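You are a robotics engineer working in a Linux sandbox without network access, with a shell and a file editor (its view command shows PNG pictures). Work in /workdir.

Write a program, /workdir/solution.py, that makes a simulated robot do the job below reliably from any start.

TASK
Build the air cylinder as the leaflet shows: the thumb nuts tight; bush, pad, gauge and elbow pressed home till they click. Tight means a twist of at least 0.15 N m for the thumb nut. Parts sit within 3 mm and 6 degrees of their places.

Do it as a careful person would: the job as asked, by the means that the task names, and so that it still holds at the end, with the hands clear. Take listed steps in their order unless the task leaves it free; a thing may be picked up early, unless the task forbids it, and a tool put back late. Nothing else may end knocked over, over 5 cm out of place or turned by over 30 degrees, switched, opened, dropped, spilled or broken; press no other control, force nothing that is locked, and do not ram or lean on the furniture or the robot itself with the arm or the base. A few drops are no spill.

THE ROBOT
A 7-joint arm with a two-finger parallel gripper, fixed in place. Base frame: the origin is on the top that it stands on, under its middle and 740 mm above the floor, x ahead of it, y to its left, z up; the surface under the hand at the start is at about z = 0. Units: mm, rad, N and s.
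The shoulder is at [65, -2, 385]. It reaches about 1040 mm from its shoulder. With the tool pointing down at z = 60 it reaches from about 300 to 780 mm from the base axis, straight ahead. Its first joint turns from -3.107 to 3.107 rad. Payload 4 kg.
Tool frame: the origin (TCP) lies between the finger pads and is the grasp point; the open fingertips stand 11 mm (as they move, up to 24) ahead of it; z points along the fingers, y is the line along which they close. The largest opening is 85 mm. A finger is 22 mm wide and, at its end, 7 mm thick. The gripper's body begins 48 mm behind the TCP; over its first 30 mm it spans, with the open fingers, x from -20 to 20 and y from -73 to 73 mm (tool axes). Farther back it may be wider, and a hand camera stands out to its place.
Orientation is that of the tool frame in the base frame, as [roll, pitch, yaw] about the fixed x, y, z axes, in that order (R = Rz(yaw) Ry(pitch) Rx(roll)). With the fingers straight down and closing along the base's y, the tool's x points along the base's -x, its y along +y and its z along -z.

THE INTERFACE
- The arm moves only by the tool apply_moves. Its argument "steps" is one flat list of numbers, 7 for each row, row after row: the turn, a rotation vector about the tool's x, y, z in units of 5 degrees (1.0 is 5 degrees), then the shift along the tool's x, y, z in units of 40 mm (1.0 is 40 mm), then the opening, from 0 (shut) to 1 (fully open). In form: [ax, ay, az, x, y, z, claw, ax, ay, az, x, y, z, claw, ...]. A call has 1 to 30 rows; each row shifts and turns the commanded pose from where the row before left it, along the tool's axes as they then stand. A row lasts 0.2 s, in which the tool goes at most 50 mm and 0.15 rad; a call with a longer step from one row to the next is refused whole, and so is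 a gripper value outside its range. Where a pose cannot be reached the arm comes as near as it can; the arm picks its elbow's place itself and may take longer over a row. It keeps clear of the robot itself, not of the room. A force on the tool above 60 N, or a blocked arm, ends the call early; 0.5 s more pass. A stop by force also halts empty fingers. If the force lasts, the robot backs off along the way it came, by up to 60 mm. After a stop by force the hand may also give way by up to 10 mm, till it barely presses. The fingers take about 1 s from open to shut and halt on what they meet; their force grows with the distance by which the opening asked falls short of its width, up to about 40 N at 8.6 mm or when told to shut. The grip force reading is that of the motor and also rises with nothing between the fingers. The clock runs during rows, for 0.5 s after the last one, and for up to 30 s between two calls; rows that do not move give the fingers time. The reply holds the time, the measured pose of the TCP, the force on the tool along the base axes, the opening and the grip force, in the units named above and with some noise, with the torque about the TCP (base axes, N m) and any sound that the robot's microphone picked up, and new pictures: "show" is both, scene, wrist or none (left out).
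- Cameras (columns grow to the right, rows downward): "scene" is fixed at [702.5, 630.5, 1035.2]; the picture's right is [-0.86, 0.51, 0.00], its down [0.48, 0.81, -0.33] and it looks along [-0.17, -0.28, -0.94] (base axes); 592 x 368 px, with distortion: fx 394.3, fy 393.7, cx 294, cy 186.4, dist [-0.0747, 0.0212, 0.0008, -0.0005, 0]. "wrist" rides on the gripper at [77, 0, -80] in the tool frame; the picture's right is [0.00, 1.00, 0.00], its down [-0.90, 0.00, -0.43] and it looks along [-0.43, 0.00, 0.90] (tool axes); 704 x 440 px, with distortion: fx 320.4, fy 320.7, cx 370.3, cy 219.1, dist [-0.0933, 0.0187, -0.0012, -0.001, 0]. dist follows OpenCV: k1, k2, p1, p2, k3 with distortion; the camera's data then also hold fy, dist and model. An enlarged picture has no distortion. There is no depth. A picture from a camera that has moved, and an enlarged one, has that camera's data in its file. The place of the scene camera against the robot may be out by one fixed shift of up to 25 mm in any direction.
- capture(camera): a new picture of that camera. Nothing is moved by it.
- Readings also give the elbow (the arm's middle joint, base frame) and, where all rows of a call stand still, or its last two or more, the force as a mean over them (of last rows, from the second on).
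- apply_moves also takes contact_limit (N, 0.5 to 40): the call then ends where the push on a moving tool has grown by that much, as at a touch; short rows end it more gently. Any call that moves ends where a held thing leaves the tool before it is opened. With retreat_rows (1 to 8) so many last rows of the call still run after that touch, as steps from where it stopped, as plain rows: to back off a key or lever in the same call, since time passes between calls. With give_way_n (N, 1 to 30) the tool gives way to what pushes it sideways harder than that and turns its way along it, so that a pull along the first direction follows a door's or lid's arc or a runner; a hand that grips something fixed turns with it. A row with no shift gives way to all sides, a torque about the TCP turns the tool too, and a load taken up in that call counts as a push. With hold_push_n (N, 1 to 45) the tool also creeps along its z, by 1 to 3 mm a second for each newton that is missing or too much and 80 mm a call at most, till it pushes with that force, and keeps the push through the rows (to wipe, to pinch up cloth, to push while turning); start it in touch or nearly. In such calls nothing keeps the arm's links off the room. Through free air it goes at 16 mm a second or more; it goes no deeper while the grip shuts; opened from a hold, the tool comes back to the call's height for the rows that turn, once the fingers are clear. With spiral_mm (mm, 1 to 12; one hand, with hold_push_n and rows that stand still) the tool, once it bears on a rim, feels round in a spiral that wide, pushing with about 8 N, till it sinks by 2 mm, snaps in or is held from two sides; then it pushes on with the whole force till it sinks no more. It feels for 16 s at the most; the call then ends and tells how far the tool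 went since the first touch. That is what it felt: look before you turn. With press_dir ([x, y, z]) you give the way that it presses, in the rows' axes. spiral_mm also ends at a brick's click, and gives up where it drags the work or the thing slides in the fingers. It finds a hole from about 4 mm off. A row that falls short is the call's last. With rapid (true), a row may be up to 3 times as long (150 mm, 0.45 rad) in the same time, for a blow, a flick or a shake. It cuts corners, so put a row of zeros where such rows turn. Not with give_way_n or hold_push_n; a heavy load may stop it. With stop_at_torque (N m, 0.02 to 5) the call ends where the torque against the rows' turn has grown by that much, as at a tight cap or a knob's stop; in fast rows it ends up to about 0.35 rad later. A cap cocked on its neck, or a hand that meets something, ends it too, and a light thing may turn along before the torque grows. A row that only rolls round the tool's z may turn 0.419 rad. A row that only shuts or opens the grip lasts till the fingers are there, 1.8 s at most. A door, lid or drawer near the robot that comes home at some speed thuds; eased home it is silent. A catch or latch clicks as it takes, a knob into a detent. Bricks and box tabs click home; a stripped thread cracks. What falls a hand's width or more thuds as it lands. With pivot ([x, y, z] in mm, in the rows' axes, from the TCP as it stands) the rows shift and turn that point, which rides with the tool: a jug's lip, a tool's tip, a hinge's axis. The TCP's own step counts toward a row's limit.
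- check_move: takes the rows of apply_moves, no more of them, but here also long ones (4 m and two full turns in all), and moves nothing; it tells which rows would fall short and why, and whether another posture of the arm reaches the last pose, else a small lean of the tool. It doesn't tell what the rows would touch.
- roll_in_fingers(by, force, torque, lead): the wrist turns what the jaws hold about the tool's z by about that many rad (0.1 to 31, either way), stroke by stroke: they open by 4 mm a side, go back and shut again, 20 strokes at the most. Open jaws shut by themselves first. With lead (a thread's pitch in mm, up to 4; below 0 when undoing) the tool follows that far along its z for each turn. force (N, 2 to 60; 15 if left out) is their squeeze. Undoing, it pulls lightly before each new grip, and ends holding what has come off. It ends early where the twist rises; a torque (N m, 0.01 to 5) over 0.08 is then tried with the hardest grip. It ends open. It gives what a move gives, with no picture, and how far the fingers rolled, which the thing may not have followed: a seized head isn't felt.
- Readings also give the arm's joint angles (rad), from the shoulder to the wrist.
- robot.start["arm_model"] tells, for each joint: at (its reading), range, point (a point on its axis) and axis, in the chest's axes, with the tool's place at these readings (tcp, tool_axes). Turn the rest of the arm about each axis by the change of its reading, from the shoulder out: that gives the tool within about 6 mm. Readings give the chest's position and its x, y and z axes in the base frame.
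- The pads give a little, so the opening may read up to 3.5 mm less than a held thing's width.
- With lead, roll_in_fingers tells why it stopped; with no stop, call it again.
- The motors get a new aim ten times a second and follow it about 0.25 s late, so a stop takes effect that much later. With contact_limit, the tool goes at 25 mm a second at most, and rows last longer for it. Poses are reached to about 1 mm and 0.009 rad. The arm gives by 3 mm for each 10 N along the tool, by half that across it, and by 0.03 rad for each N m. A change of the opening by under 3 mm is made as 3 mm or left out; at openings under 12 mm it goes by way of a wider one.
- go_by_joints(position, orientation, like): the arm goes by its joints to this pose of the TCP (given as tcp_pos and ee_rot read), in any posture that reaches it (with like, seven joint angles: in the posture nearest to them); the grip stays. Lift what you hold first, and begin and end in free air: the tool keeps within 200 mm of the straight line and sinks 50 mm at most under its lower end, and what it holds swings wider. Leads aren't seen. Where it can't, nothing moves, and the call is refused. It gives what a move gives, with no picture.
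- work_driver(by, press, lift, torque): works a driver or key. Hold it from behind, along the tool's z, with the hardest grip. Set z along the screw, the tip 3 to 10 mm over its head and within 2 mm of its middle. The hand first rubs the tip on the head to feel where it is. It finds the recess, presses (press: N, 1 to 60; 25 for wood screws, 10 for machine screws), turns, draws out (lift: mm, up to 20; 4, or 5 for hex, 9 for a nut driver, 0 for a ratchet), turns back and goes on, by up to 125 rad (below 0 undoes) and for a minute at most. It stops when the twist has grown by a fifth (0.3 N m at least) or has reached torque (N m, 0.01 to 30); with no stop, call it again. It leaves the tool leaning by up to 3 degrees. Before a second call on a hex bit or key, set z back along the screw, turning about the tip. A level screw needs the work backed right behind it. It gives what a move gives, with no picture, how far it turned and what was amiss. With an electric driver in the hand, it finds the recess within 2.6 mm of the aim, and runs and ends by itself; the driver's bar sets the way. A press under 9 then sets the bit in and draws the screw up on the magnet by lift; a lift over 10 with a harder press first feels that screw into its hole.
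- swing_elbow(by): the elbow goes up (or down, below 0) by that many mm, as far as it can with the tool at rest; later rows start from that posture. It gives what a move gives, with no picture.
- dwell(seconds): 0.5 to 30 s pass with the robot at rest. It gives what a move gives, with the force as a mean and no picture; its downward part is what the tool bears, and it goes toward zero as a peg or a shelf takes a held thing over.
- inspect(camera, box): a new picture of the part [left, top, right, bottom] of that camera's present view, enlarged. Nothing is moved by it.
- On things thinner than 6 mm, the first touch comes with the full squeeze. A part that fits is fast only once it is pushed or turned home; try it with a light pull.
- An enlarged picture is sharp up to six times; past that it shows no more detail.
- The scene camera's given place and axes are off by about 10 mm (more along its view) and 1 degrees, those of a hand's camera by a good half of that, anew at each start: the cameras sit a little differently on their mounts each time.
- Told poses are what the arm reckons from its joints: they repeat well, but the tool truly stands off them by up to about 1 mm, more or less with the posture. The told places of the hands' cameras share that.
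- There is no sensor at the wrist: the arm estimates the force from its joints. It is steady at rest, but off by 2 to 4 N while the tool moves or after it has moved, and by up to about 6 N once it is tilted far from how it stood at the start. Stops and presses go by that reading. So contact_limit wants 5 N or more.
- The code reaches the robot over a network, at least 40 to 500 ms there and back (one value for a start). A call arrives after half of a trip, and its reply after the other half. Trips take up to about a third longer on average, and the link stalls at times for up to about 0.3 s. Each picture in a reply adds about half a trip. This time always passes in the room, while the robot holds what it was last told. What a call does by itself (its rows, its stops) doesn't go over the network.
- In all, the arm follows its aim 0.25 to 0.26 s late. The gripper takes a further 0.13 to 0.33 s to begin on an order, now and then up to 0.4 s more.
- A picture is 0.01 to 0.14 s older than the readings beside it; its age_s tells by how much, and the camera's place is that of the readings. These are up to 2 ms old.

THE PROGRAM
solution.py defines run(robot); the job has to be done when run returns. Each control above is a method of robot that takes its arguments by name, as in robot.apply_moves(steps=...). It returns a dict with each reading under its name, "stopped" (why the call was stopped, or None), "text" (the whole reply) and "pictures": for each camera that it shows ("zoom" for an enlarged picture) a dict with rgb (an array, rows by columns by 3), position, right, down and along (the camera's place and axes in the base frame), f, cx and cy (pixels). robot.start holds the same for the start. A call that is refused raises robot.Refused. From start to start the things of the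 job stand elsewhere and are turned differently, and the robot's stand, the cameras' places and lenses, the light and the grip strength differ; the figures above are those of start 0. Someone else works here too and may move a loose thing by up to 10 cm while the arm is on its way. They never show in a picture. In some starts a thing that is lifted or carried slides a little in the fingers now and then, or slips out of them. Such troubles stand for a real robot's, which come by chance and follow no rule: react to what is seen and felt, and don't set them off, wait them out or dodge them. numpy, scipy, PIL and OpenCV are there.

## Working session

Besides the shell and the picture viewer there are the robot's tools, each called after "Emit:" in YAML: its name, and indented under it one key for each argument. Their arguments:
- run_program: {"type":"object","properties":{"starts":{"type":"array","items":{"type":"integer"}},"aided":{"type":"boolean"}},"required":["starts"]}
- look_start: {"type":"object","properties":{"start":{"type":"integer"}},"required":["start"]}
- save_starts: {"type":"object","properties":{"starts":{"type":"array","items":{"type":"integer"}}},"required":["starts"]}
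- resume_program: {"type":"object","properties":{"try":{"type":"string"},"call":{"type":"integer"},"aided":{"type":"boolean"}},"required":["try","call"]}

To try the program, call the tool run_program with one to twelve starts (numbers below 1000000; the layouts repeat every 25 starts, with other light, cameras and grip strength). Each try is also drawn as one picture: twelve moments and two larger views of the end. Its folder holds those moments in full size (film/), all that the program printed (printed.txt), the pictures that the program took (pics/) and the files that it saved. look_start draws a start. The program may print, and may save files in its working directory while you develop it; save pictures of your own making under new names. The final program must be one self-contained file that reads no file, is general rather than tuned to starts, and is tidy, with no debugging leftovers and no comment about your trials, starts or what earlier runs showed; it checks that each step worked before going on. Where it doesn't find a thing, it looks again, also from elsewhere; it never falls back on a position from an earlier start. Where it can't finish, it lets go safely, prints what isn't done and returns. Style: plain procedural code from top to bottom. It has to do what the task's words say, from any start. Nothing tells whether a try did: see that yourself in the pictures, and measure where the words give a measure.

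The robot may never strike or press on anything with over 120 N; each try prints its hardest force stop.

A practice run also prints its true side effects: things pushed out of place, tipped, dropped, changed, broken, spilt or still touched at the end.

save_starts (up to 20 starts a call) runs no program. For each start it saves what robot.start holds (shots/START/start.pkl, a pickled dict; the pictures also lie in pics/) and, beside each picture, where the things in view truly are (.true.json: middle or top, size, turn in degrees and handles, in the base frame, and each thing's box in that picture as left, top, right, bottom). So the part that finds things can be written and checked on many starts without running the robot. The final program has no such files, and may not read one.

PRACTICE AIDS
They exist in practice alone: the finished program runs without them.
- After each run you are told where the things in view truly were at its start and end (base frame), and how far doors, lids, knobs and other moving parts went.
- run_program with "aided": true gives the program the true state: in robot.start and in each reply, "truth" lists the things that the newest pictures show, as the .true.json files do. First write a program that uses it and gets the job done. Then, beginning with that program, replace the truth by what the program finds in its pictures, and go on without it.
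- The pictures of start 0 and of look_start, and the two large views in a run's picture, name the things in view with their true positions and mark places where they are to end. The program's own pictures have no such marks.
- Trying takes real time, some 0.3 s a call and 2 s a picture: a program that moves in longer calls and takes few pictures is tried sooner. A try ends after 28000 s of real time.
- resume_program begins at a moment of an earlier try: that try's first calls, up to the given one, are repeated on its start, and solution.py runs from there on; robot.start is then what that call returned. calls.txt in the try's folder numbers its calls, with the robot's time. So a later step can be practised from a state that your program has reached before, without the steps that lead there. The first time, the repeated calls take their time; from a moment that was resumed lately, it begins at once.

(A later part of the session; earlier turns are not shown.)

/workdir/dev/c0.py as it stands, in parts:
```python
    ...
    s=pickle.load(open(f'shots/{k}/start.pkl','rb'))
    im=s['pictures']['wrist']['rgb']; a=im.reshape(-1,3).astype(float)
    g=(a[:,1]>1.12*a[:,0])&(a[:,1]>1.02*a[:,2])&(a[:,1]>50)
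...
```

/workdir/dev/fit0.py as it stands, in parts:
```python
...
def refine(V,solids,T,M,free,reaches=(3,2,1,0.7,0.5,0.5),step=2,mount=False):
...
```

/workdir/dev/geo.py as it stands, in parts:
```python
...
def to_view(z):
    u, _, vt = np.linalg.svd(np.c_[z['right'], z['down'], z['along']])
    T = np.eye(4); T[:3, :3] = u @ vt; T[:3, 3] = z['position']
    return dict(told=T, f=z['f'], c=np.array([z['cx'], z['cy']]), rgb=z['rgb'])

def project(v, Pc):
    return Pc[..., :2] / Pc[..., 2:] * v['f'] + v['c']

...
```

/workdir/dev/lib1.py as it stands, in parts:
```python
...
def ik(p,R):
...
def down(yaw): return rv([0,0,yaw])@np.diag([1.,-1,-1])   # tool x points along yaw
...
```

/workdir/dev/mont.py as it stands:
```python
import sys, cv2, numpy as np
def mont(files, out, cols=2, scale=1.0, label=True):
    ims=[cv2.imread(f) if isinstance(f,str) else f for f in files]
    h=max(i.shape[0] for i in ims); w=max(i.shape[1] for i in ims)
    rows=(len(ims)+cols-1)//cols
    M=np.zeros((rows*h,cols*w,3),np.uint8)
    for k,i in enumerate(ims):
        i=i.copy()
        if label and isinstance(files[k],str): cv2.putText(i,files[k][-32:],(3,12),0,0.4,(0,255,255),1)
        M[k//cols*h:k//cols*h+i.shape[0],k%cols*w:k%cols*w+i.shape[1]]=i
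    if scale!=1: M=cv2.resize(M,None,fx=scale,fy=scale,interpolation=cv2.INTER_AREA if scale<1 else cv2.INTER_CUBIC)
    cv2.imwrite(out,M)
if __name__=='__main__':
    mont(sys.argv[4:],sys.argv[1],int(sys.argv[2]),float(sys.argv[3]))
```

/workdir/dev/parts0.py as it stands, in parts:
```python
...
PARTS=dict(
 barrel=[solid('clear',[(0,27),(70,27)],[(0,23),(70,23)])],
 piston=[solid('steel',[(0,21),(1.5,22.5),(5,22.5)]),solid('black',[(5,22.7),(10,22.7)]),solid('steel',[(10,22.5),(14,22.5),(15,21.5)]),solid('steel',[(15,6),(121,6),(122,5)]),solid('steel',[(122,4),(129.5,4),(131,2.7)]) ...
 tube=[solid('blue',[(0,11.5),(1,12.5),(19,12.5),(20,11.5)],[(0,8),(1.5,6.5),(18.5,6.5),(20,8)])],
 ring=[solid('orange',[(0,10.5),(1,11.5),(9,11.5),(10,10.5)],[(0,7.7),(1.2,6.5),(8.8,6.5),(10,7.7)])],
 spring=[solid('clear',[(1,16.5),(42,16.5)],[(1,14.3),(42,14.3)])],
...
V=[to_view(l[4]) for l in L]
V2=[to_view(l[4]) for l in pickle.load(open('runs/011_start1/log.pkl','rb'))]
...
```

```bash
mkdir -p /workdir/src; cd /workdir/src
cat > p0_geo.py <<'E'
"""Builds the air cylinder: finds the fixture and the parts with the hand camera, then fits them in the leaflet's order.

Lengths are in mm. A pose is a 4 x 4 matrix. A shape is a list of solids, each turned or drawn along its own z.
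"""
import itertools

import cv2
import numpy as np

X, Y, Z = np.eye(3)
PI = np.pi
S = {}


# ---------------------------------------------------------------- poses

def unit(v):
    return v / (np.linalg.norm(v, axis=-1, keepdims=True) + 1e-12)


def wrap(angle):
    return (angle + PI) % (2 * PI) - PI


def frame(at=(0, 0, 0), turn=(0, 0, 0)):
    """The pose at a point, turned by a rotation vector."""
    T = np.eye(4)
    T[:3, :3] = cv2.Rodrigues(np.array(turn, float))[0]
    T[:3, 3] = at
    return T


def spin(axis, angle):
    return frame(turn=axis * angle)


def inv(T):
    U = np.eye(4)
    U[:3, :3] = T[:3, :3].T
    U[:3, 3] = -T[:3, :3].T @ T[:3, 3]
    return U


def apply(T, points):
    return np.asarray(points, float) @ T[:3, :3].T + T[:3, 3]


def turn_of(T):
    return cv2.Rodrigues(np.ascontiguousarray(T[:3, :3]))[0].ravel()


def angle_between(a, b):
    return np.arccos(np.clip(unit(a) @ unit(b), -1, 1))


def swing(a, b):
    """The shortest turn that takes direction a to direction b."""
    axis = np.cross(a, b)
    return spin(unit(axis) if np.linalg.norm(axis) > 1e-9 else X, angle_between(a, b))


def placed(T, at):
    U = T.copy()
    U[:3, 3] = at
    return U


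def heading(v):
    return np.arctan2(v[1], v[0])


def circle(count):
    a = np.arange(count) * 2 * PI / count
    return np.c_[np.cos(a), np.sin(a), 0 * a]


# ---------------------------------------------------------------- shapes

def solid(colour, outer, bore=None, corners=None, at=(0, 0, 0), turn=(0, 0, 0)):
    """Outer and bore are lists of (z, radius). With corners it is a prism; with one outer pair, a flat mark."""
    return dict(colour=colour, outer=np.array(outer, float), bore=None if bore is None else np.array(bore, float),
                corners=None if corners is None else np.array(corners, float), pose=frame(at, turn))


def block(colour, low, high, bore=None):
    (x0, y0, z0), (x1, y1, z1) = low, high
    return solid(colour, [(z0, 1), (z1, 1)], bore, [(x0, y0), (x1, y0), (x1, y1), (x0, y1)])


def moved(shape, T):
    return [dict(s, pose=T @ s['pose']) for s in shape]


def sides(s):
    return zip(s['corners'], np.roll(s['corners'], -1, 0))


def inside(s, P, margin=0.0):
    """Which of the points, given in the solid's own frame, lie in it."""
    z, rho = P[..., 2], np.hypot(P[..., 0], P[..., 1])
    ok = (z > s['outer'][0, 0] + margin) & (z < s['outer'][-1, 0] - margin)
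    if s['corners'] is None:
        ok &= rho < np.interp(z, *s['outer'].T) - margin
    else:
        for a, b in sides(s):
            n = unit(np.array([b[1] - a[1], a[0] - b[0]]))
            ok &= P[..., 0] * n[0] + P[..., 1] * n[1] < a @ n - margin
    if s['bore'] is not None:
        ok &= rho > np.interp(z, *s['bore'].T) + margin
    return ok


def bounds(s):
    c = s['outer'][:, 1].max() * np.array([[-1, -1], [1, 1]]) if s['corners'] is None else s['corners']
    return np.r_[c.min(0), s['outer'][0, 0]], np.r_[c.max(0), s['outer'][-1, 0]]


def hidden(shape, P, eye):
    """Which of the points the shape hides from the eye."""
    out = np.zeros(len(P), bool)
    for s in shape:
        if s['colour'] in SEE_THROUGH or len(s['outer']) == 1:
            continue
        U = inv(s['pose'])
        p = apply(U, P)
        d = unit(apply(U, eye) - p) + 1e-9
        a, b = ((end - p) / d for end in bounds(s))
        near, far = np.minimum(a, b).max(1).clip(0), np.maximum(a, b).min(1)
        k = np.flatnonzero((far > near + 0.2) & ~out)
        if len(k):
            t = near[k, None] + (far - near)[k, None] * np.linspace(0.2, 0.99, 12) ** 2
            out[k] = inside(s, p[k, None] + t[..., None] * d[k, None], 0.08).any(1)
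    return out


def spread(a, b, step):
    """Evenly spaced points between a and b."""
    n = max(1, round(np.linalg.norm(b - a) / step))
    return a + np.outer((np.arange(n) + 0.5) / n, b - a)


def outline(shape, eye, step, screens=()):
    """Points on the edges that the eye sees, and the edges' directions there."""
    points, tangents = [], []
    for s in shape:
        eye_here, outer = apply(inv(s['pose']), eye), s['outer']
        rings, lines = [] if s['bore'] is None else list(s['bore']), []
        if s['corners'] is None:
            rings += list(outer)
            for (z0, r0), (z1, r1) in zip(outer, outer[1:]):
                c = (r0 + (r1 - r0) / (z1 - z0) * (eye_here[2] - z0)) / (np.hypot(*eye_here[:2]) + 1e-9)
                if z1 - z0 > 2.5 and abs(c) < 1:
                    for a in heading(eye_here) + np.arccos(c) * np.array([-1, 1]):
                        out = np.array([np.cos(a), np.sin(a), 0])
                        lines.append((r0 * out + z0 * Z, r1 * out + z1 * Z))
        else:
            for a, b in sides(s):
                lines += [(np.r_[a, z], np.r_[b, z]) for z in outer[:, 0]]
                lines.append((np.r_[a, outer[0, 0]], np.r_[a, outer[-1, 0]]))
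        pieces = [(spread(a, b, step), unit(b - a)) for a, b in lines]
        for z, r in rings:
            out = circle(max(8, int(2 * PI * r / step)))
            pieces.append((r * out + z * Z, out[:, [1, 0, 2]] * [-1, 1, 0]))
        points.append(apply(s['pose'], np.vstack([p for p, _ in pieces])))
        tangents.append(np.vstack([d + 0 * p for p, d in pieces]) @ s['pose'][:3, :3].T)
    points, tangents = np.vstack(points), np.vstack(tangents)
    seen = ~hidden([*shape, *screens], points, eye)
    return points[seen], tangents[seen]


def skin(shape, step):
    """Points about a step apart on the shape's surface, with their normals and the number of their solid."""
    rows = []
    for number, s in enumerate(shape):
        if len(s['outer']) == 1:
            continue
        pieces = []
        if s['corners'] is None:
            bore = s['outer'][[0, -1]] * [1, 0] if s['bore'] is None else s['bore']
            profile = np.vstack([s['outer'], bore[::-1], s['outer'][:1]])
            for a, b in zip(profile, profile[1:]):
                dz, dr = unit(b - a)
                for z, r in spread(a, b, step):
                    if r > 0 and np.linalg.norm(b - a) > 0.3 * step:
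                        out = circle(max(6, int(2 * PI * r / step)))
                        pieces.append((r * out + z * Z, dz * out - dr * Z))
        else:
            low, high = bounds(s)
            for a, b in sides(s):
                for z in spread(low[2:], high[2:], step):
                    pieces.append((spread(np.r_[a, z], np.r_[b, z], step), unit(np.cross(np.r_[b - a, 0], Z))))
            xs, ys = (spread(low[i:i + 1], high[i:i + 1], step) for i in (0, 1))
            sheet = np.stack(np.meshgrid(xs, ys, (low[2] + high[2]) / 2), -1).reshape(-1, 3)
            sheet = sheet[inside(s, sheet)] * [1, 1, 0]
            pieces += [(sheet + low[2] * Z, -Z), (sheet + high[2] * Z, Z)]
        for p, n in pieces:
            rows.append(np.c_[apply(s['pose'], p), (n + 0 * p) @ s['pose'][:3, :3].T, np.full(len(p), number)])
    rows = np.vstack(rows)
    for s in shape:
        rows = rows[~inside(s, apply(inv(s['pose']), rows[:, :3] + 0.2 * rows[:, 3:6]))]
    return rows[:, :3], rows[:, 3:6], rows[:, 6].astype(int)


E
cat > p1_things.py <<'E'
# ---------------------------------------------------------------- the things of the job

SEE_THROUGH = ('glass', 'wire')
RODS = [(-31, -31), (31, 31), (31, -31), (-31, 31)]
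HEXAGON = circle(6)[:, [1, 0]][::-1]
FORWARD = dict(at=(0, 0, 27.7), turn=(PI / 2, 0, 0))

# Each shape stands as in the finished cylinder, with its foot at z = 0. The fixture's y points to the leaflet.
SHAPES = dict(
    fixture=[block('board', (-97, -52, 0), (97, 52, 8)), block('steel', (-39, -39, 8), (39, 39, 30)),
             block('steel', (-92, -14.8, 8), (-39, 14.8, 30)), block('steel', (39, -14.8, 8), (92, 14.8, 30)),
             solid('steel', [(31.5, 22.6), (34, 22.6), (36, 20.4)]),
             solid('black', [(30, 4.5)], at=(-76, 0, 0)), solid('black', [(30, 5.5)], at=(76, 0, 0)),
             *[solid('steel', [(30, 2.8), (124.8, 2.8), (126.3, 2)], at=(x, y, 0)) for x, y in RODS],
             *[solid('steel', [(8.8, 5.5)], at=(x, y, 0)) for x in (-84, 84) for y in (-38, 38)]],
    barrel=[solid('glass', [(0, 27), (70, 27)], [(0, 23.5), (70, 23.5)])],
    piston=[solid('steel', [(0, 21), (1, 21.8), (4, 21.8)]), solid('black', [(4, 22.5), (9.5, 22.5)]),
            solid('steel', [(9.5, 21.8), (14, 21.8)]), solid('steel', [(14, 6), (121, 6), (122, 5)]),
            solid('steel', [(122, 4), (129.7, 4), (131, 2.7)])],
    tube=[solid('blue', [(0, 12.5), (20, 12.5)], [(0, 8), (1.5, 6.5), (18.5, 6.5), (20, 8)])],
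    ring=[solid('orange', [(0, 11.5), (10, 11.5)], [(0, 7.7), (1.2, 6.5), (8.8, 6.5), (10, 7.7)])],
    spring=[solid('wire', [(0.5, 16.5), (42.5, 16.5)], [(0.5, 14.3), (42.5, 14.3)])],
    cap=[solid('red', [(0, 20.4), (2, 22.6), (6, 22.6)], [(0, 9.3), (6, 9.3)]),
         block('red', (-40, -40, 6), (40, 40, 22), [(6, 9.3), (22, 9.3)]),
         solid('red', [(22, 15), (34, 15)], [(22, 9.3), (34, 9.3)]),
         *[solid('black', [(22, 3.8)], at=(x, y, 0)) for x, y in RODS]],
    nut=[solid('brass', [(0, 7), (9, 7)], [(0, 4.5), (1.2, 3.3), (9, 3.3)]),
         solid('brass', [(9, 11.2), (21, 11.2)], [(9, 3.3), (21, 3.3)])],
    bush=[solid('brass', [(0, 8), (1, 9), (16, 9)], [(0, 7.5), (1, 6.5), (16, 6.5)]),
          solid('brass', [(16, 14), (25, 14)], [(16, 6.5), (25, 6.5)])],
    pad=[solid('black', [(0, 9), (10, 9)], [(0, 4.2), (10, 4.2)]), solid('black', [(10, 16), (17.6, 16), (20, 13.5)])],
    gauge=[solid('brass', [(0, 3), (1, 4), (11, 4)]), solid('brass', [(11, 1), (17.5, 1)], corners=8 * HEXAGON),
           solid('black', [(18, 18), (33.7, 18)]), solid('white', [(33.7, 16.5), (34, 16.5)])],
    elbow=[solid('brass', [(0, 4), (1, 5), (11, 5)]), solid('brass', [(11, 1), (16, 1)], corners=9.3 * HEXAGON),
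           solid('black', [(16, 8), (37, 8)]), solid('black', [(0, 6.5), (18, 6.5)], **FORWARD),
           solid('red', [(18, 6.2), (20, 6.2)], [(18, 3), (20, 3)], **FORWARD)])

# The leaflet and the wall in the fixture's frame; the robot's stand and column in the base frame.
LEAFLET = [solid('white', [(-215, 1), (215, 1)], corners=[(0, 232), (0, 400), (-275, 400), (-275, 335)],
                 turn=(0, PI / 2, 0))]
STAND = [block('black', (-90, -145, 96), (135, 212, 145)), solid('black', [(0, 125), (20, 125)]),
         solid('black', [(20, 60), (96, 60)], at=(0, 0, 0)), solid('white', [(145, 60), (440, 60)], at=(60, 0, 0))]


E
cat > p2_arm.py <<'E'
# ---------------------------------------------------------------- the arm

SHOULDER = np.array([60.0, 0, 385])
UPPER_ARM, FOREARM, WRIST_TO_TCP = 420.8, 314.3, 309.5
WIDEST = 85.0
DOWN = spin(X, PI)


def call(control, **arguments):
    """Uses one of the robot's controls and keeps the readings."""
    reply = getattr(S['robot'], control)(**arguments)
    if 'tcp_pos' in reply:
        take_readings(reply)
    return reply


def take_readings(reply):
    roll, pitch, yaw = reply['ee_rot']
    S['tool'] = frame(reply['tcp_pos'], Z * yaw) @ spin(Y, pitch) @ spin(X, roll)
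    S['width'], S['force'] = reply['grip_width'], np.array(reply['wrist_force'], float)
    S['roll'] = reply['joint angles'][6]


def wrist_roll(T):
    """The last joint's angle with the elbow upright, or None where the arm cannot take the pose."""
    w = T[:3, 3] - WRIST_TO_TCP * T[:3, 2] - SHOULDER
    span, out = np.linalg.norm(w), np.hypot(w[0], w[1])
    if not 262 < span < 722 or out < 170 or abs(heading(w)) > 2.9:
        return None
    bend = np.arccos((span ** 2 - UPPER_ARM ** 2 - FOREARM ** 2) / (2 * UPPER_ARM * FOREARM))
    lean = np.arctan2(out, w[2]) - np.arctan2(FOREARM * np.sin(bend), UPPER_ARM + FOREARM * np.cos(bend))
    M = (spin(Z, heading(w)) @ spin(Y, lean + bend))[:3, :3].T @ T[:3, :3]
    if not 0.25 < np.arccos(np.clip(M[2, 2], -1, 1)) < 1.95 or abs(heading(M[:2, 2])) > 1.7:
        return None
    return -np.arctan2(-M[2, 1], M[2, 0])


def fingertip(width):
    """How far the fingertips stand ahead of the TCP at this opening."""
    return np.sqrt(57.5 ** 2 - (width / 2 - 5.7) ** 2) - 33.1


def hand_boxes(width):
    """The hand as (low, high) corners in the tool frame; the first two boxes are the pads."""
    tip, h = fingertip(width), width / 2
    fingers = [(11, h, h + 6.8, tip - 37.5, tip), (8, h + 6, h + 13, tip - 42, tip - 6),
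               (13.5, h, h + 22, tip - 50, tip - 40), (13.5, h, h + 32, tip - 64, tip - 44),
               (20, 0, h + 32 + 0.22 * (WIDEST - width), -64, tip - 58)]
    boxes = [box for x, y0, y1, z0, z1 in fingers
             for box in ([(-x, y0, z0), (x, y1, z1)], [(-x, -y1, z0), (x, -y0, z1)])]
    body = 62 + 0.14 * width
    return np.array(boxes + [[(-20, -body, -103), (20, body, -48)], [(-38, -38, -145), (38, 38, -90)],
                             [(-56, -14, -126), (-30, 14, -86)], [(35, -15, -125), (96, 15, -78)],
                             [(25, -50, -172), (77, 50, -140)], [(-46, -46, -360), (46, 46, -140)]], float)


def clearance(T, boxes, points):
    """The least distance, up to 40, from boxes that ride on the tool at T to the points or the table."""
    low, high = boxes[:, 0], boxes[:, 1]
    table = T[2, 3] + np.minimum(low * T[2, :3], high * T[2, :3]).sum(1).min() - S['table']
    P = apply(inv(T), points)
    P = P[((P > low.min(0) - 40) & (P < high.max(0) + 40)).all(1)].astype(np.float32)
    least = min(table, 40.0)
    for a, b in boxes.astype(np.float32) if len(P) else ():
        d = np.maximum(a - P, P - b)
        least = min(least, (np.linalg.norm(d.clip(0), axis=1) + d.max(1).clip(None, 0)).min())
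    return least


def between(A, B, count):
    """Poses along the straight way from A (left out) to B."""
    turn = turn_of(inv(A) @ B)
    return [placed(A @ frame(turn=turn * t), A[:3, 3] + t * (B[:3, 3] - A[:3, 3]))
            for t in np.arange(1, count + 1) / count]


def follow(poses, opening=None, stride=40, rest=0, **options):
    """Takes the tool through the poses; returns why it stopped early, or None."""
    S['opening'] = S['opening'] if opening is None else float(np.clip(opening, 0, WIDEST))
    claw, rows, here = S['opening'] / WIDEST, [], S['tool']
    for goal in poses:
        step = inv(here) @ goal
        count = int(max(np.linalg.norm(step[:3, 3]) / stride, np.linalg.norm(turn_of(step)) / 0.13)) + 1
        for pose in between(here, goal, count):
            step, here = inv(here) @ pose, pose
            rows.append([*np.degrees(turn_of(step)) / 5, *step[:3, 3] / 40, claw])
    rows += [[0, 0, 0, 0, 0, 0, claw]] * rest
    for i in range(0, len(rows), 30):
        stopped = call('apply_moves', steps=[float(x) for row in rows[i:i + 30] for x in row], **options)['stopped']
        if stopped:
            return stopped
    return None


def polar(T, roll):
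    """A pose as bearing, radius and height about the first joint, lean (two numbers) and twist."""
    at = T[:3, 3] - SHOULDER * X
    R = spin(Z, -heading(at)) @ T
    lean = swing(-Z, R[:3, 2])
    twist = heading((inv(lean) @ R)[:3, 0])
    return np.array([heading(at), np.hypot(at[0], at[1]), at[2], *turn_of(lean)[:2], roll + wrap(twist - roll)])


def from_polar(c):
    return frame(SHOULDER * X, Z * c[0]) @ frame((c[1], 0, c[2]), (c[3], c[4], 0)) @ spin(Z, c[5]) @ DOWN


def route(start, goal, boxes, points):
    """The lowest free way from start to goal, as poses: up, across and down. None if there is none."""
    now = S['roll'] + wrap((wrist_roll(start) or S['roll']) - S['roll'])
    then = wrist_roll(goal)
    if then is None:
        return None
    if abs(now + wrap(then - now)) < 3.35:
        then = now + wrap(then - now)
    a, b = polar(start, now), polar(goal, then)
    room = [clearance(T, boxes, points) - 1 for T in (start, goal)]
    for rise in (None, 0, 30, 60, 100, 150, 220, 300):
        corners = [a, b]
        if rise is not None:
            corners[1:1] = [np.r_[c[:2], max(a[2], b[2]) + rise, c[3:]] for c in (a, b)]
        way = []
        for c, d in zip(corners, corners[1:]):
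            length = np.abs(d - c) * [max(c[1], d[1]), 1, 1, 300, 300, 200]
            count = int(np.linalg.norm(length) / 22) + (length.max() > 0.01)
            way += [from_polar(c + (d - c) * (i + 1) / count) for i in range(count)]
        if all(wrist_roll(T) is not None for T in way) and all(
                clearance(T, boxes, points) > min(18, *(r + 0.1 * np.linalg.norm((T - end)[:3, 3])
                                                        for r, end in zip(room, (start, goal))))
                for T in way[len(way) // 2:] + way[:len(way) // 2]):
            return way
    return None


def thin_out(way):
    """Drops poses that lie so close to their neighbours that one row can cover them."""
    kept = [S['tool']]
    for T, after in zip(way, way[1:]):
        step, on = inv(kept[-1]) @ after, after[:3, 3] - T[:3, 3]
        if (np.linalg.norm(step[:3, 3]) > 46 or np.linalg.norm(turn_of(step)) > 0.129
                or angle_between(T[:3, 3] - kept[-1][:3, 3], on) > 0.5):
            kept.append(T)
    return kept[1:] + way[-1:]


def load_boxes():
    """The hand as it is now, with what it holds."""
    boxes = hand_boxes(S['width'])
    if S['held']:
        P = apply(S['held']['grip'], cloud(S['held']['kind']))
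        boxes = np.vstack([boxes, [[P.min(0), P.max(0)]]])
    return boxes


def travel(goal, opening=None, rest=1):
    """Takes the tool to the goal clear of everything known; returns whether it got there."""
    boxes, points = load_boxes(), obstacles()
    if opening is not None:
        boxes = np.vstack([boxes, hand_boxes(opening)[:10]])
    way = route(S['tool'], goal, boxes, points)
    if way is None:
        here = polar(S['tool'], 0)
        stop = from_polar([here[0], 480, 380, 0, 0, np.clip(S['roll'], -2.5, 2.5)])
        way = route(S['tool'], stop, boxes, points)
        if way is None or follow(thin_out(way), stride=47):
            return False
        way = route(S['tool'], goal, boxes, points)
    if way is None or follow(thin_out(way), opening, stride=47, rest=rest):
        return False
    return np.linalg.norm((S['tool'] - goal)[:3, 3]) < 8


def cloud(kind):
    """Points on the surface of a thing, in its own frame."""
    if ('cloud', kind) not in S:
        S['cloud', kind] = skin(SHAPES[kind], 5 if kind == 'fixture' else 3.5)[0]
    return S['cloud', kind]


def obstacles(leave_out=None):
    """Points on everything that the hand has to keep clear of."""
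    return np.vstack([S['room'], S['clutter'], *[apply(t['pose'], cloud(t['kind'])) for t in S['things']
                                                 if t is not leave_out and t is not S['held']]])


E
cd /workdir; python3 - <<'E'
exec(open('src/p0_geo.py').read()+open('src/p1_things.py').read()+open('src/p2_arm.py').read())
import sys,time; sys.path.insert(0,'dev'); import lib1
rng=np.random.default_rng(0)
for i in range(6):
    c=[rng.uniform(-1,1),rng.uniform(300,700),rng.uniform(50,300),rng.uniform(-.5,.5),rng.uniform(-.5,.5),rng.uniform(-3,3)]
    T=from_polar(c); print(np.round(c,2),wrist_roll(T),lib1.ik(T[:3,3],T[:3,:3])[6], np.abs(polar(T,c[5])-c).max())
for k in SHAPES:
    t=time.time(); print(k,len(cloud(k)),len(outline(SHAPES[k],np.array([100,50,200.]),1.5)[0]),round(time.time()-t,3))
print(len(skin(LEAFLET,14)[0]),apply(np.eye(4),skin(LEAFLET,14)[0]).min(0),skin(LEAFLET,14)[0].max(0),len(skin(STAND,12)[0]))
E
```

```text
[ 2.7000e-01  4.0791e+02  6.0240e+01 -4.8000e-01  3.1000e-01  2.4800e+00] 1.8714408661851394 1.8714408661851394 1.6956991366612328e-12
[ 2.1000e-01  5.9180e+02  1.8591e+02  4.4000e-01  3.2000e-01 -2.9800e+00] -2.7739734888736476 -2.773973488873648 1.8652301925214942e-12
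[ 7.1000e-01  3.1343e+02  2.3241e+02 -3.2000e-01  3.6000e-01  2.5000e-01] -0.1251137380806111 -0.12511373808061105 2.041533608831969e-12
[-4.0000e-01  4.6907e+02  5.7080e+01 -3.8000e-01  1.7000e-01  8.8000e-01] 0.3448113366030873 0.3448113366030873 3.222921929335598e-12
[2.3000e-01 4.5347e+02 2.9930e+02 4.8000e-01 1.9000e-01 9.0000e-01] 1.3153198670576907 1.3153198670576907 2.3183122088710206e-12
[ 3.8000e-01  4.5557e+02  8.3770e+01  2.2000e-01  3.0000e-02 -1.1400e+00] -0.6574508650437019 -0.6574508650437019 7.763373277569485e-12
fixture 3043 2119 0.018
barrel 1890 516 0.002
piston 756 492 0.005
tube 249 172 0.001
ring 140 157 0.001
spring 702 312 0.001
cap 1678 597 0.005
nut 184 105 0.002
bush 300 160 0.002
pad 264 166 0.002
gauge 367 243 0.004
elbow 221 175 0.004
2132 [-2.15000000e+02  2.34452381e+02 -1.27402772e-14] [215. 400. 275.] 3112
```

```bash
cd /workdir; cat > dev/c1.py <<'E'
import sys,pickle; sys.path.insert(0,'dev')
import parts0 as P0
exec(open('src/p0_geo.py').read()+open('src/p1_things.py').read())
np.set_printoptions(suppress=True,precision=2,linewidth=150)
G={}
g0=np.array([130,150,121.])
for n,T,vs in P0.CASES+[('fixture',P0.T0,P0.V[:12]+P0.V2[:3])]:
    if n!='fixture': T,_,r=P0.refine(vs,P0.PARTS[n],T,P0.M,[1,1,1,0,0,n in('cap','elbow','gauge')],step=1,reaches=(2,1,.5))
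    p,nr,i=skin(SHAPES[n],1.5)
    for v in vs:
        C=inv(v['told']@P0.M)@T; eye=inv(C)[:3,3]
        w=(unit(eye-p)*nr).sum(1); k=(w>np.random.rand(len(w)))&(w>.3); k[k]=~hidden(SHAPES[n],p[k],eye)
        uv=P0.project(v,apply(C,p[k])); ok=(uv>0).all(1)&(uv<[700,438]).all(1)
        c=v['rgb'][uv[ok,1].round().astype(int),uv[ok,0].round().astype(int)].astype(float)
        for j in np.unique(i[k][ok]): G.setdefault((SHAPES[n][j]['colour']),[]).append(c[i[k][ok]==j])
for k,c in G.items():
    c=np.log((np.vstack(c)+8)/(g0+8)); f=np.c_[c[:,0]-c[:,1],c[:,2]-c[:,1],c.max(1)]
    print(k,len(c),*[np.percentile(f[:,j],[5,25,50,75,95]) for j in range(3)])
E
python3 dev/c1.py
```

```text
steel 58464 [0.13 0.14 0.22 0.25 0.29] [-0.03  0.02  0.06  0.18  0.2 ] [-0.42  0.2   0.44  0.69  0.71]
black 1798 [-0.01  0.1   0.18  0.21  0.28] [-0.13 -0.05  0.01  0.07  0.12] [-1.67 -1.4  -1.02 -0.64 -0.12]
blue 626 [-0.35 -0.29 -0.23 -0.14 -0.05] [0.14 0.59 0.64 0.67 0.72] [-0.8  -0.35 -0.2   0.02  0.29]
orange 486 [0.09 0.63 0.75 0.81 0.87] [-0.91 -0.76 -0.59 -0.41  0.03] [-0.37 -0.08  0.37  0.53  0.59]
wire 1493 [-0.02  0.03  0.14  0.19  0.21] [-0.05 -0.02  0.    0.04  0.14] [-0.61 -0.24 -0.06  0.17  0.62]
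red 4176 [0.73 0.9  1.02 1.08 1.32] [-0.16 -0.03  0.01  0.04  0.07] [-0.42  0.25  0.61  0.64  0.64]
brass 2104 [0.13 0.14 0.3  0.38 0.49] [-0.71 -0.53 -0.39 -0.22  0.2 ] [-0.8  -0.28  0.17  0.55  0.71]
white 798 [0.13 0.14 0.14 0.16 0.21] [0.07 0.11 0.13 0.16 0.2 ] [0.1  0.64 0.64 0.66 0.71]
glass 4290 [-0.01  0.02  0.07  0.1   0.14] [0.06 0.09 0.12 0.13 0.15] [-0.34 -0.25 -0.21 -0.16  0.17]
board 44839 [0.14 0.22 0.24 0.25 0.27] [0.05 0.11 0.13 0.14 0.16] [-0.69 -0.42 -0.25 -0.12  0.23]
```

```bash
cd /workdir/src
cat > p3_see.py <<'E'
# ---------------------------------------------------------------- pictures

# Mean and spread of log(red / green), log(blue / green) and log(brightness), all taken against the table's green.
COLOURS = dict(
    table=[(0, 0, -0.1), (0.045, 0.045, 0.3)], board=[(0.24, 0.12, -0.35), (0.05, 0.05, 0.22)],
    steel=[(0.2, 0.06, 0.3), (0.07, 0.09, 0.35)], white=[(0.15, 0.14, 0.62), (0.07, 0.07, 0.2)],
    black=[(0.17, 0.01, -1.1), (0.1, 0.1, 0.4)], blue=[(-0.23, 0.6, -0.2), (0.13, 0.17, 0.35)],
    orange=[(0.75, -0.6, 0.3), (0.15, 0.22, 0.35)], red=[(1.0, 0, 0.35), (0.2, 0.12, 0.4)],
    brass=[(0.33, -0.42, 0.1), (0.12, 0.2, 0.45)], glass=[(0.07, 0.12, -0.1), (0.06, 0.05, 0.25)],
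    wire=[(0.15, 0.02, 0), (0.08, 0.08, 0.5)])
NAMES = list(COLOURS)
UNSEEN = 64 ** 3
SIGHT = np.array([0, -0.2, 0.98])


def camera_pose(shot):
    u, _, v = np.linalg.svd(np.c_[shot['right'], shot['down'], shot['along']])
    T = np.eye(4)
    T[:3, :3], T[:3, 3] = u @ v, shot['position']
    return T


def camera(view):
    return view['tool'] @ S['mount']


def project(view, P):
    return P[..., :2] / P[..., 2:] * view['f'] + view['centre']


def picture(point, size):
    """An enlarged picture, about size mm high, round a point."""
    lens, P = S['lens'], apply(inv(S['tool'] @ S['mount']), point)
    x = P[:2] / P[2]
    u, v = x * (1 + lens['dist'][0] * (x @ x) + lens['dist'][1] * (x @ x) ** 2) * lens['f'] + (lens['cx'], lens['cy'])
    rows, columns = lens['rgb'].shape[:2]
    high = np.clip(size * lens['f'] / P[2], rows / 6, rows)
    wide = high * columns / rows
    left, top = np.clip(u - wide / 2, 0, columns - wide), np.clip(v - high / 2, 0, rows - high)
    shot = call('inspect', camera='wrist', box=[int(n) for n in (left, top, left + wide, top + high)])['pictures']['zoom']
    return dict(tool=camera_pose(shot) @ inv(S['told mount']), rgb=shot['rgb'], f=shot['f'],
                centre=np.array([shot['cx'], shot['cy']]), scale=shot['f'] / P[2], width=S['width'])


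def look_from(point, wish, distance):
    """Puts the camera about that far from the point, as near to the wished direction as it can."""
    sight = S['mount'][:3, :3] @ unit(SIGHT)
    ways = [unit(wish)] + [np.sin(a) * out + np.cos(a) * Z for a in (0.12, 0.3, 0.5, 0.7, 0.9) for out in circle(12)]
    choices = sorted(itertools.product(ways, (1, 1.25, 1.6)), key=lambda c: angle_between(c[0], wish) + c[1])
    boxes, points, tries = load_boxes(), obstacles(), 0
    for way, farther in choices:
        eye = point + way * distance * farther
        ray = placed(swing(Z, -way), eye)
        if clearance(ray, np.array([[(-5, -5, 0), (5, 5, distance * farther - 70)]]), points) < 3:
            continue
        poses = [swing(-Z, -way) @ spin(Z, yaw) @ DOWN @ swing(sight, Z) for yaw in np.arange(16) * PI / 8]
        poses = [placed(R, eye - R[:3, :3] @ S['mount'][:3, 3]) for R in poses]
        poses = [(T, roll) for T, roll in zip(poses, map(wrist_roll, poses)) if roll is not None and abs(roll) < 2.8]
        for T, _ in sorted(poses, key=lambda c: abs(c[1] - S['roll']) + 0.3 * abs(c[1]) + angle_between(c[0][:3, 2], -Z)):
            if clearance(T, boxes, points) > 25:
                tries += 1
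                if travel(T, rest=2) or tries > 3:
                    return tries < 4
    return False


def learn_colours(views):
    """Tabulates, for every pixel colour, how much likelier each paint is than the table or a board."""
    rgb = np.vstack([v['rgb'][::3, ::3].reshape(-1, 3) for v in views]) + 8.0
    hue = np.log(rgb[:, [0, 2]] / rgb[:, 1:2])
    green = (hue[:, 0] < -0.07) & (hue[:, 1] < -0.04) & (rgb[:, 1] > 50)
    if green.mean() < 0.03:
        return False
    levels = np.arange(64) * 4 + 9.5
    c = np.log(np.stack(np.meshgrid(levels, levels, levels, indexing='ij'), -1).reshape(-1, 3)
               / np.median(rgb[green], 0)).astype(np.float32)
    c = np.c_[c[:, 0] - c[:, 1], c[:, 2] - c[:, 1], c.max(1)]
    likely = {name: np.exp(-0.5 * (((c - mean) / spread_) ** 2).sum(1)) / np.prod(spread_)
              for name, (mean, spread_) in COLOURS.items()}
    ground = (likely['table'] + likely['board']) / 2 + 4
    odds = np.array([np.log((likely[name] + 0.15 * ground) / ground).clip(None, 2.5) for name in NAMES])
    S['odds'] = np.c_[odds, np.zeros(len(NAMES))].astype(np.float16)
    return True


def hand_shape(view):
    return moved([block('black', *box) for box in hand_boxes(view['width'])[:10]], view['tool'])


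def coarse(view):
    """A picture as searches use it: colour codes with the fingers blanked, and blurred edge directions."""
    if 'coarse' not in view:
        shrink = min(1.0, 2.0 / view['scale'])
        rgb = cv2.resize(view['rgb'], None, fx=shrink, fy=shrink, interpolation=cv2.INTER_AREA)
        small = dict(f=view['f'] * shrink, centre=(view['centre'] + 0.5) * shrink - 0.5)
        smooth = cv2.GaussianBlur(rgb.astype(np.float32), (0, 0), 0.7)
        code = (smooth / 4).astype(np.int32) @ np.array([4096, 64, 1], np.int32)
        dx, dy = (cv2.Sobel(np.log(smooth + 25), -1, *d) / 8 for d in ((1, 0), (0, 1)))
        edges = np.stack([(dx * dx - dy * dy).sum(2), 2 * (dx * dy).sum(2)], -1)
        edges /= np.linalg.norm(edges, axis=2, keepdims=True) + 0.002
        blank = np.zeros(code.shape, np.uint8)
        for box in hand_boxes(view['width'])[:8]:
            P = apply(inv(S['mount']), list(itertools.product(*(box + [[-2], [2]]).T)))
            P[:, 2] = P[:, 2].clip(5)
            cv2.fillConvexPoly(blank, cv2.convexHull(project(small, P).astype(np.int32)), 1)
        blank[[0, -1]], blank[:, [0, -1]] = 1, 1
        code[blank > 0], edges[blank > 0] = UNSEEN, 0
        view['coarse'] = dict(small, code=code, edges=cv2.GaussianBlur(edges, (0, 0), 1.3).astype(np.float16))
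    return view['coarse']


def pixels(small, P):
    """Rows and columns of points in the camera's frame; what falls outside lands on the blank border."""
    rows, columns = small['code'].shape
    depth = small['f'] / P[..., 2].clip(1)
    return ((P[..., 1] * depth + small['centre'][1] + 0.5).clip(0, rows - 1).astype(np.int32),
            (P[..., 0] * depth + small['centre'][0] + 0.5).clip(0, columns - 1).astype(np.int32))


# ---------------------------------------------------------------- matching shapes to pictures

def sphere(count):
    z, a = 1 - (2 * np.arange(count) + 1) / count, np.arange(count) * 2.39996
    return np.c_[np.sqrt(1 - z * z) * np.cos(a), np.sqrt(1 - z * z) * np.sin(a), z]


ASPECTS = sphere(240)


def aspect(kind, number):
    """Samples of what a thing shows from one side: surface point, paint, edge point and edge direction."""
    if ('skin', kind) not in S:
        S['skin', kind] = skin(SHAPES[kind], 4 if kind == 'fixture' else 2)
    if ('aspect', kind, number) not in S:
        shape, eye, count = SHAPES[kind], 600 * ASPECTS[number], 160 if kind == 'fixture' else 56
        points, normals, owner = S['skin', kind]
        share = (normals @ ASPECTS[number]).clip(0)
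        share[share > 0] *= ~hidden(shape, (points + 0.2 * normals)[share > 0], eye)
        picks = np.searchsorted(np.cumsum(share) / share.sum(), (np.arange(count) + 0.5) / count)
        edge, along = outline(shape, eye, 2)
        k = np.linspace(0, len(edge) - 1, count).astype(int)
        paints = [NAMES.index(shape[i]['colour']) for i in owner[picks]]
        S['aspect', kind, number] = np.c_[points[picks], paints, edge[k], along[k]].astype(np.float32)
    return S['aspect', kind, number]


def match(kind, poses, views):
    """How well the pictures agree with the thing at each of many poses: by colour, and by edges."""
    colour, edge, weight = np.zeros((3, len(poses)))
    for view in views:
        small, C = coarse(view), (inv(camera(view)) @ poses).astype(np.float32)
        k = np.flatnonzero(small['code'][pixels(small, C[:, :3, :3] @ middle(kind) + C[:, :3, 3])] != UNSEEN)
        if not len(k):
            continue
        R, t = C[k, :3, :3], C[k, None, :3, 3]
        numbers, which = np.unique((-(t @ R)[:, 0] @ ASPECTS.T).argmax(1), return_inverse=True)
        samples = np.array([aspect(kind, n) for n in numbers])[which]
        R = R.transpose(0, 2, 1)
        code = small['code'][pixels(small, samples[..., :3] @ R + t)]
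        P, D = samples[..., 4:7] @ R + t, samples[..., 7:] @ R
        du, dv = (D[..., i] * P[..., 2] - P[..., i] * D[..., 2] for i in (0, 1))
        e = small['edges'][pixels(small, P)].astype(np.float32)
        colour[k] += S['odds'][samples[..., 3].astype(int), code].mean(1, np.float32)
        edge[k] += ((e[..., 0] * (dv * dv - du * du) - e[..., 1] * 2 * du * dv) / (du * du + dv * dv + 1e-6)).mean(1)
        weight[k] += (code != UNSEEN).mean(1)
    return colour / (weight + 0.2), edge / (weight + 0.2)


def merit(kind, poses, views):
    colour, edge = match(kind, poses, views)
    return 0.25 * colour + edge


def middle(kind):
    return Z * cloud(kind)[:, 2].max() / 2 * (kind != 'fixture')


def turns(vectors):
    """Rotation matrices of many rotation vectors."""
    a = np.linalg.norm(vectors, axis=1)[:, None, None]
    K = np.cross(np.eye(3), unit(vectors)[:, None])
    return np.eye(3) + np.sin(a) * K + (1 - np.cos(a)) * K @ K


def climb(kind, poses, views, shift, turn, rounds=8, brood=24):
    """Improves each pose by ever smaller random changes; returns the poses, best first, and their merits."""
    for size in np.geomspace(1, 0.12, rounds):
        young = np.repeat(poses, brood, 0)
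        change = S['dice'].normal(size=(len(young), 6)) * size * np.r_[shift, turn]
        change[::brood] = 0
        centre = young[:, :3, :3] @ middle(kind) + young[:, :3, 3]
        young[:, :3, :3] = turns(change[:, 3:]) @ young[:, :3, :3]
        young[:, :3, 3] = centre + change[:, :3] - young[:, :3, :3] @ middle(kind)
        merits = merit(kind, young, views).reshape(-1, brood)
        poses = young[np.arange(len(poses)) * brood + merits.argmax(1)]
    order = np.argsort(-merits.max(1))
    return poses[order], merits.max(1)[order]


def measure(view, shape, T, reach, screens=()):
    """Finds the shape's edges in a picture within reach mm of where the pose T puts them.

    Gives points of the shape, the planes through the camera on which they were seen, and weights."""
    C = inv(camera(view)) @ T
    step = max(1.0, 3 / view['scale'])
    P, D = outline(shape, inv(C)[:3, 3], step, moved([*hand_shape(view), *screens], inv(T)))
    seen = apply(C, P)
    uv = project(view, seen)
    k = (uv > 4).all(1) & (uv < np.array(view['rgb'].shape[1::-1]) - 5).all(1) & (seen[:, 2] > 20)
    if k.sum() < 8:
        return None
    P, uv = P[k], uv[k]
    along = unit(project(view, apply(C, P + 0.1 * D[k])) - uv)
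    across = along[:, ::-1] * [1, -1]
    reach = max(1.5, reach * view['f'] / seen[k, 2].mean())
    t = np.arange(-int(reach) - 3, int(reach) + 4.0)
    smooth = cv2.GaussianBlur(view['rgb'].astype(np.float32), (0, 0), 0.8)
    spots = uv[:, None] + t[:, None] * across[:, None]
    line = sum(cv2.remap(smooth, (spots + s * along[:, None]).astype(np.float32), None, cv2.INTER_LINEAR,
                         borderMode=cv2.BORDER_REPLICATE) for s in (-1.5, 0, 1.5)) / 3
    slope = np.linalg.norm(line[:, 2:] - line[:, :-2], axis=2) / 2
    a, b, c, t = slope[:, :-2], slope[:, 1:-1], slope[:, 2:], t[2:-2]
    appeal = np.where((b >= a) & (b > c), np.sqrt(b), 0) * np.exp(-0.7 * (t / reach) ** 2)
    best = np.arange(len(uv)), appeal.argmax(1)
    a, b, c = a[best], b[best], c[best]
    uv = uv + (t[best[1]] + np.clip(0.5 * (a - c) / (a - 2 * b + c - 1e-6), -0.5, 0.5))[:, None] * across
    planes = unit(np.cross(np.c_[uv - view['centre'], np.full(len(uv), view['f'])], np.c_[along, np.zeros(len(uv))]))
    return dict(view=view, points=P, planes=planes, weights=(appeal[best] > 0) * b * b / (b * b + 12),
                trust=step / 5 / max(0.12, 0.35 / view['scale']) ** 2)


def solve(found, T, prior, pivot, slack, tolerance, with_mount=False):
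    """The pose that best explains measured edges, held to the prior pose by a slack in shift and turn."""
    stiffness = 1 / np.r_[slack, [10, 10, 20, 0.03, 0.03, 0.03] if with_mount else [1e-6] * 6] ** 2
    for _ in range(4):
        centre = apply(T, pivot)
        H = np.diag(stiffness)
        g = stiffness * np.r_[centre - apply(prior, pivot), turn_of(T @ inv(prior)), np.zeros(6)]
        for m in found:
            eye, P = camera(m['view']), apply(T, m['points'])
            seen, N = apply(inv(eye), P), m['planes'] @ eye[:3, :3].T
            m['miss'] = (m['planes'] * seen).sum(1)
            J = np.c_[N, np.cross(P - centre, N), -m['planes'], np.cross(m['planes'], seen)]
            w = m['weights'] * m['trust'] / (1 + (m['miss'] / tolerance) ** 2) ** 2
            H, g = H + J.T @ (J * w[:, None]), g + J.T @ (w * m['miss'])
        x = -np.linalg.solve(H, g)
        T = frame(centre + x[:3], x[3:6]) @ frame(-centre) @ T
        if with_mount:
            S['mount'] = S['mount'] @ frame(x[6:9], x[9:])
    return T


def fit(views, shape, T, slack, pivot=(0, 0, 0), reaches=(2.5, 1.5, 0.8, 0.5), screens=(), prior=None):
    """Refines a pose on the edges; also tells what share of the outline lies on one."""
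    prior = T if prior is None else prior
    for reach in reaches:
        found = [m for m in (measure(view, shape, T, reach, screens) for view in views) if m]
        if not found:
            return T, 0.0
        T = solve(found, T, prior, pivot, slack, max(0.4, 0.7 * reach))
    return T, np.concatenate([m['weights'] * (abs(m['miss']) < max(0.45, 0.9 / m['view']['scale'])) for m in found]).mean()


E
cat > p4_find.py <<'E'
# ---------------------------------------------------------------- finding the fixture

def ground_points(view, rows, columns, height):
    """Where pixels of a coarse picture lie, if they show something at that height."""
    small, eye = coarse(view), camera(view)
    rays = np.c_[np.c_[columns, rows] - small['centre'], np.full(len(rows), small['f'])] @ eye[:3, :3].T
    return eye[:3, 3] + rays * ((height - eye[2, 3]) / rays[:, 2].clip(None, -1))[:, None]


def spot_fixture(view):
    """Searches one picture for the fixture; returns its pose and how well the edges agree."""
    steel = S['odds'][NAMES.index('steel')][coarse(view)['code']].astype(np.float32)
    spots = ground_points(view, *np.nonzero(cv2.blur(steel, (25, 25)) > -0.2), 30)
    spots = np.unique(np.round(spots[:, :2] / 9), axis=0) * 9
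    if len(spots) < 4:
        return np.eye(4), 0.0
    best = []
    for yaw in np.arange(20) * PI / 20:
        poses = np.tile(spin(Z, yaw), (len(spots), 1, 1))
        poses[:, :2, 3] = spots
        best += list(poses[np.argsort(-merit('fixture', poses, [view]))[:2]])
    poses, _ = climb('fixture', np.array(best), [view], (5, 5, 5), (0, 0, 0.08), rounds=10)
    return max((fit([view], SHAPES['fixture'], T, (9, 9, 15, 0.01, 0.01, 0.1)) for T in poses[:3]), key=lambda f: f[1])


def find_fixture(scene):
    """Looks round the middle of the scene camera's view till the fixture is seen."""
    centre = scene['position'] - scene['along'] * scene['position'][2] / scene['along'][2]
    for offset in [np.zeros(3), *230 * circle(6)]:
        point = centre + offset
        if look_from(point, Z + 0.2 * unit(-point), 500):
            view = picture(point, 460)
            if learn_colours([view]):
                T, agreement = spot_fixture(view)
                note('fixture', T[:3, 3], agreement)
                if agreement > 0.5:
                    return T
    raise RuntimeError('the fixture was not found')


def calibrate(T):
    """Measures the fixture from all round, which also gives the camera's true place on the hand."""
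    found, shape = [], SHAPES['fixture']
    for roll, way in zip((-2, -2, 0, 0, 2, 2)[::1 if S['roll'] < 0 else -1], circle(6)[[0, 3, 1, 4, 2, 5]]):
        point = apply(T, (0, 0, 40))
        if not look_from(point, Z + 0.4 * way, 330, roll):
            continue
        view = picture(point, 230)
        start = np.array([T] * 6)
        guess = climb('fixture', start, [view], (3, 3, 5) if len(found) > 2 else (7, 7, 9), (0, 0, 0.02), 12)[0][0]
        own, agreement = fit([view], shape, guess, (9, 9, 15, 0.01, 0.01, 0.05))
        note('view', own[:3, 3], agreement)
        if agreement > 0.4:
            found.append(measure(view, shape, own, 0.6))
            for tolerance in (30, 10, 3, 1, 0.5) if len(found) > 2 else ():
                T = solve(found, T, upright(T), (0, 0, 0), (30, 30, 30, 1e-3, 1e-3, 0.1), tolerance, with_mount=True)
            T = T if len(found) > 2 else upright(own)
    if len(found) < 4:
        raise RuntimeError('the fixture could not be measured')
    return upright(T), [m['view'] for m in found]


def upright(T):
    return frame(T[:3, 3], Z * heading(T[:3, 0]))


def face_leaflet(T, views):
    """Of the fixture's two ways round, the one with the narrower port on the left."""
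    ports = [s for s in SHAPES['fixture'] if s['colour'] == 'black']
    return max((T, T @ spin(Z, PI)), key=lambda U: fit(views, ports, U, [1e-3] * 6, reaches=(0.6,),
                                                       screens=moved(SHAPES['fixture'], U))[1])


E
python3 - <<'E'
s=open('/workdir/src/p3_see.py').read()
s=s.replace('''def look_from(point, wish, distance):
    """Puts the camera about that far from the point, as near to the wished direction as it can."""
''','''def look_from(point, wish, distance, roll=None):
    """Puts the camera about that far from the point, as near to the wished direction and wrist roll as it can."""
    roll = 0.7 * S['roll'] if roll is None else roll
''')
s=s.replace('''        poses = [(T, roll) for T, roll in zip(poses, map(wrist_roll, poses)) if roll is not None and abs(roll) < 2.8]
        for T, _ in sorted(poses, key=lambda c: abs(c[1] - S['roll']) + 0.3 * abs(c[1]) + angle_between(c[0][:3, 2], -Z)):
''','''        poses = [(T, r) for T, r in zip(poses, map(wrist_roll, poses)) if r is not None and abs(r) < 2.8]
        for T, _ in sorted(poses, key=lambda c: abs(c[1] - roll) + angle_between(c[0][:3, 2], -Z)):
''')
open('/workdir/src/p3_see.py','w').write(s)
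E
cd /workdir; cat > dev/env.py <<'E'
import sys,pickle,glob,json,time,os
sys.path.insert(0,'/workdir/dev')
for _f in sorted(glob.glob('/workdir/src/p*.py')): exec(compile(open(_f).read(),_f,'exec'))
from mont import mont
np.set_printoptions(suppress=True,precision=2,linewidth=170)
def note(*a): pass
S['dice']=np.random.default_rng(0)
def draw(v,items,k=1,step=1.5,img=None):
    im=cv2.resize(v['rgb'][...,::-1].copy(),None,fx=k,fy=k,interpolation=cv2.INTER_CUBIC) if img is None else img
    for shape,T,*col in items:
        C=inv(camera(v))@T
        P,_=outline(shape,inv(C)[:3,3],step)
        for u in (project(v,apply(C,P))+.5)*k-.5:
            if abs(u).max()<4000: cv2.circle(im,(int(u[0]*16),int(u[1]*16)),9,col[0] if col else (255,0,255),-1,cv2.LINE_AA,4)
    return im
def crop(v,items,P,size,out=300,step=1.5):
    Pc=apply(inv(camera(v)),P); k=out/(size*v['f']/Pc[2]); u=project(v,Pc)
    A=np.array([[k,0,out/2-k*u[0]],[0,k,out/2-k*u[1]]])
    w=dict(v,rgb=cv2.warpAffine(v['rgb'],A,(out,out),flags=cv2.INTER_CUBIC if k>1 else cv2.INTER_AREA),f=v['f']*k,centre=v['centre']*k+A[:,2])
    return draw(w,items,1,step)
E
cat > dev/f1.py <<'E'
exec(open('/workdir/dev/env.py').read())
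ims=[]
for k in range(25):
    s=pickle.load(open(f'shots/{k}/start.pkl','rb')); take_readings(s); p=s['pictures']['wrist']
    S['told mount']=S['mount']=inv(S['tool'])@camera_pose(p)
    K=np.array([[p['f'],0,p['cx']],[0,p['f'],p['cy']],[0,0,1]])
    v=dict(tool=S['tool'],rgb=cv2.undistort(p['rgb'],K,p['dist']),f=p['f'],centre=K[:2,2],scale=.75,width=85)
    t=time.time()
    if not learn_colours([v]): print(k,'nogreen'); continue
    T,a=spot_fixture(v); print(k,T[:3,3],round(np.degrees(heading(T[:3,0]))),round(a,2),round(time.time()-t,1))
    ims.append(crop(v,[(SHAPES['fixture'],T)],T[:3,3],300,200,5))
mont(ims,'dev/a.png',7)
E
python3 dev/f1.py
```

```text
0 [528.31 269.86  -3.02] 0 0.52 1.8
1 [372.19 275.76  -7.69] -1 0.6 1.2
2 [888.12 642.02  -7.18] 23 0.22 1.0
3 [ 553.59 -174.97   -1.83] 135 0.75 1.0
4 [414.47 271.52  -3.38] 0 0.74 1.0
5 [521.34 277.92  -6.76] 0 0.66 1.0
6 [522.38 169.32   8.18] -1 0.49 1.2
7 nogreen
8 [ 561.09 -170.     -4.67] 135 0.67 1.5
9 [ 560.3  -170.8    -2.69] 135 0.65 1.1
10 [360.79 276.42   6.71] 0 0.76 1.0
11 [419.02 276.27   0.28] 0 0.75 0.9
12 [519.37 278.04   7.71] 0 0.6 1.1
13 [ 274.01 -470.81    0.27] 90 0.59 0.7
14 [ 561.23 -174.61    7.67] 135 0.66 1.5
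15 [531.81 176.16   1.59] 0 0.63 1.5
16 [419.9  275.83   2.84] 0 0.82 0.9
17 [417.13 270.     5.84] 180 0.7 0.8
18 [564.77 227.43   0.05] 179 0.74 0.7
19 [558.25 230.44   3.06] 0 0.65 1.2
20 [526.51 268.96  -4.82] 0 0.74 0.9
21 [ 552.9  -172.3    -3.51] 135 0.68 1.0
22 [529.16 277.    -3.14] -1 0.64 1.9
23 [468.15 277.42   4.91] -1 0.73 1.1
24 [418.85 281.66  -0.56] 0 0.79 1.2
```

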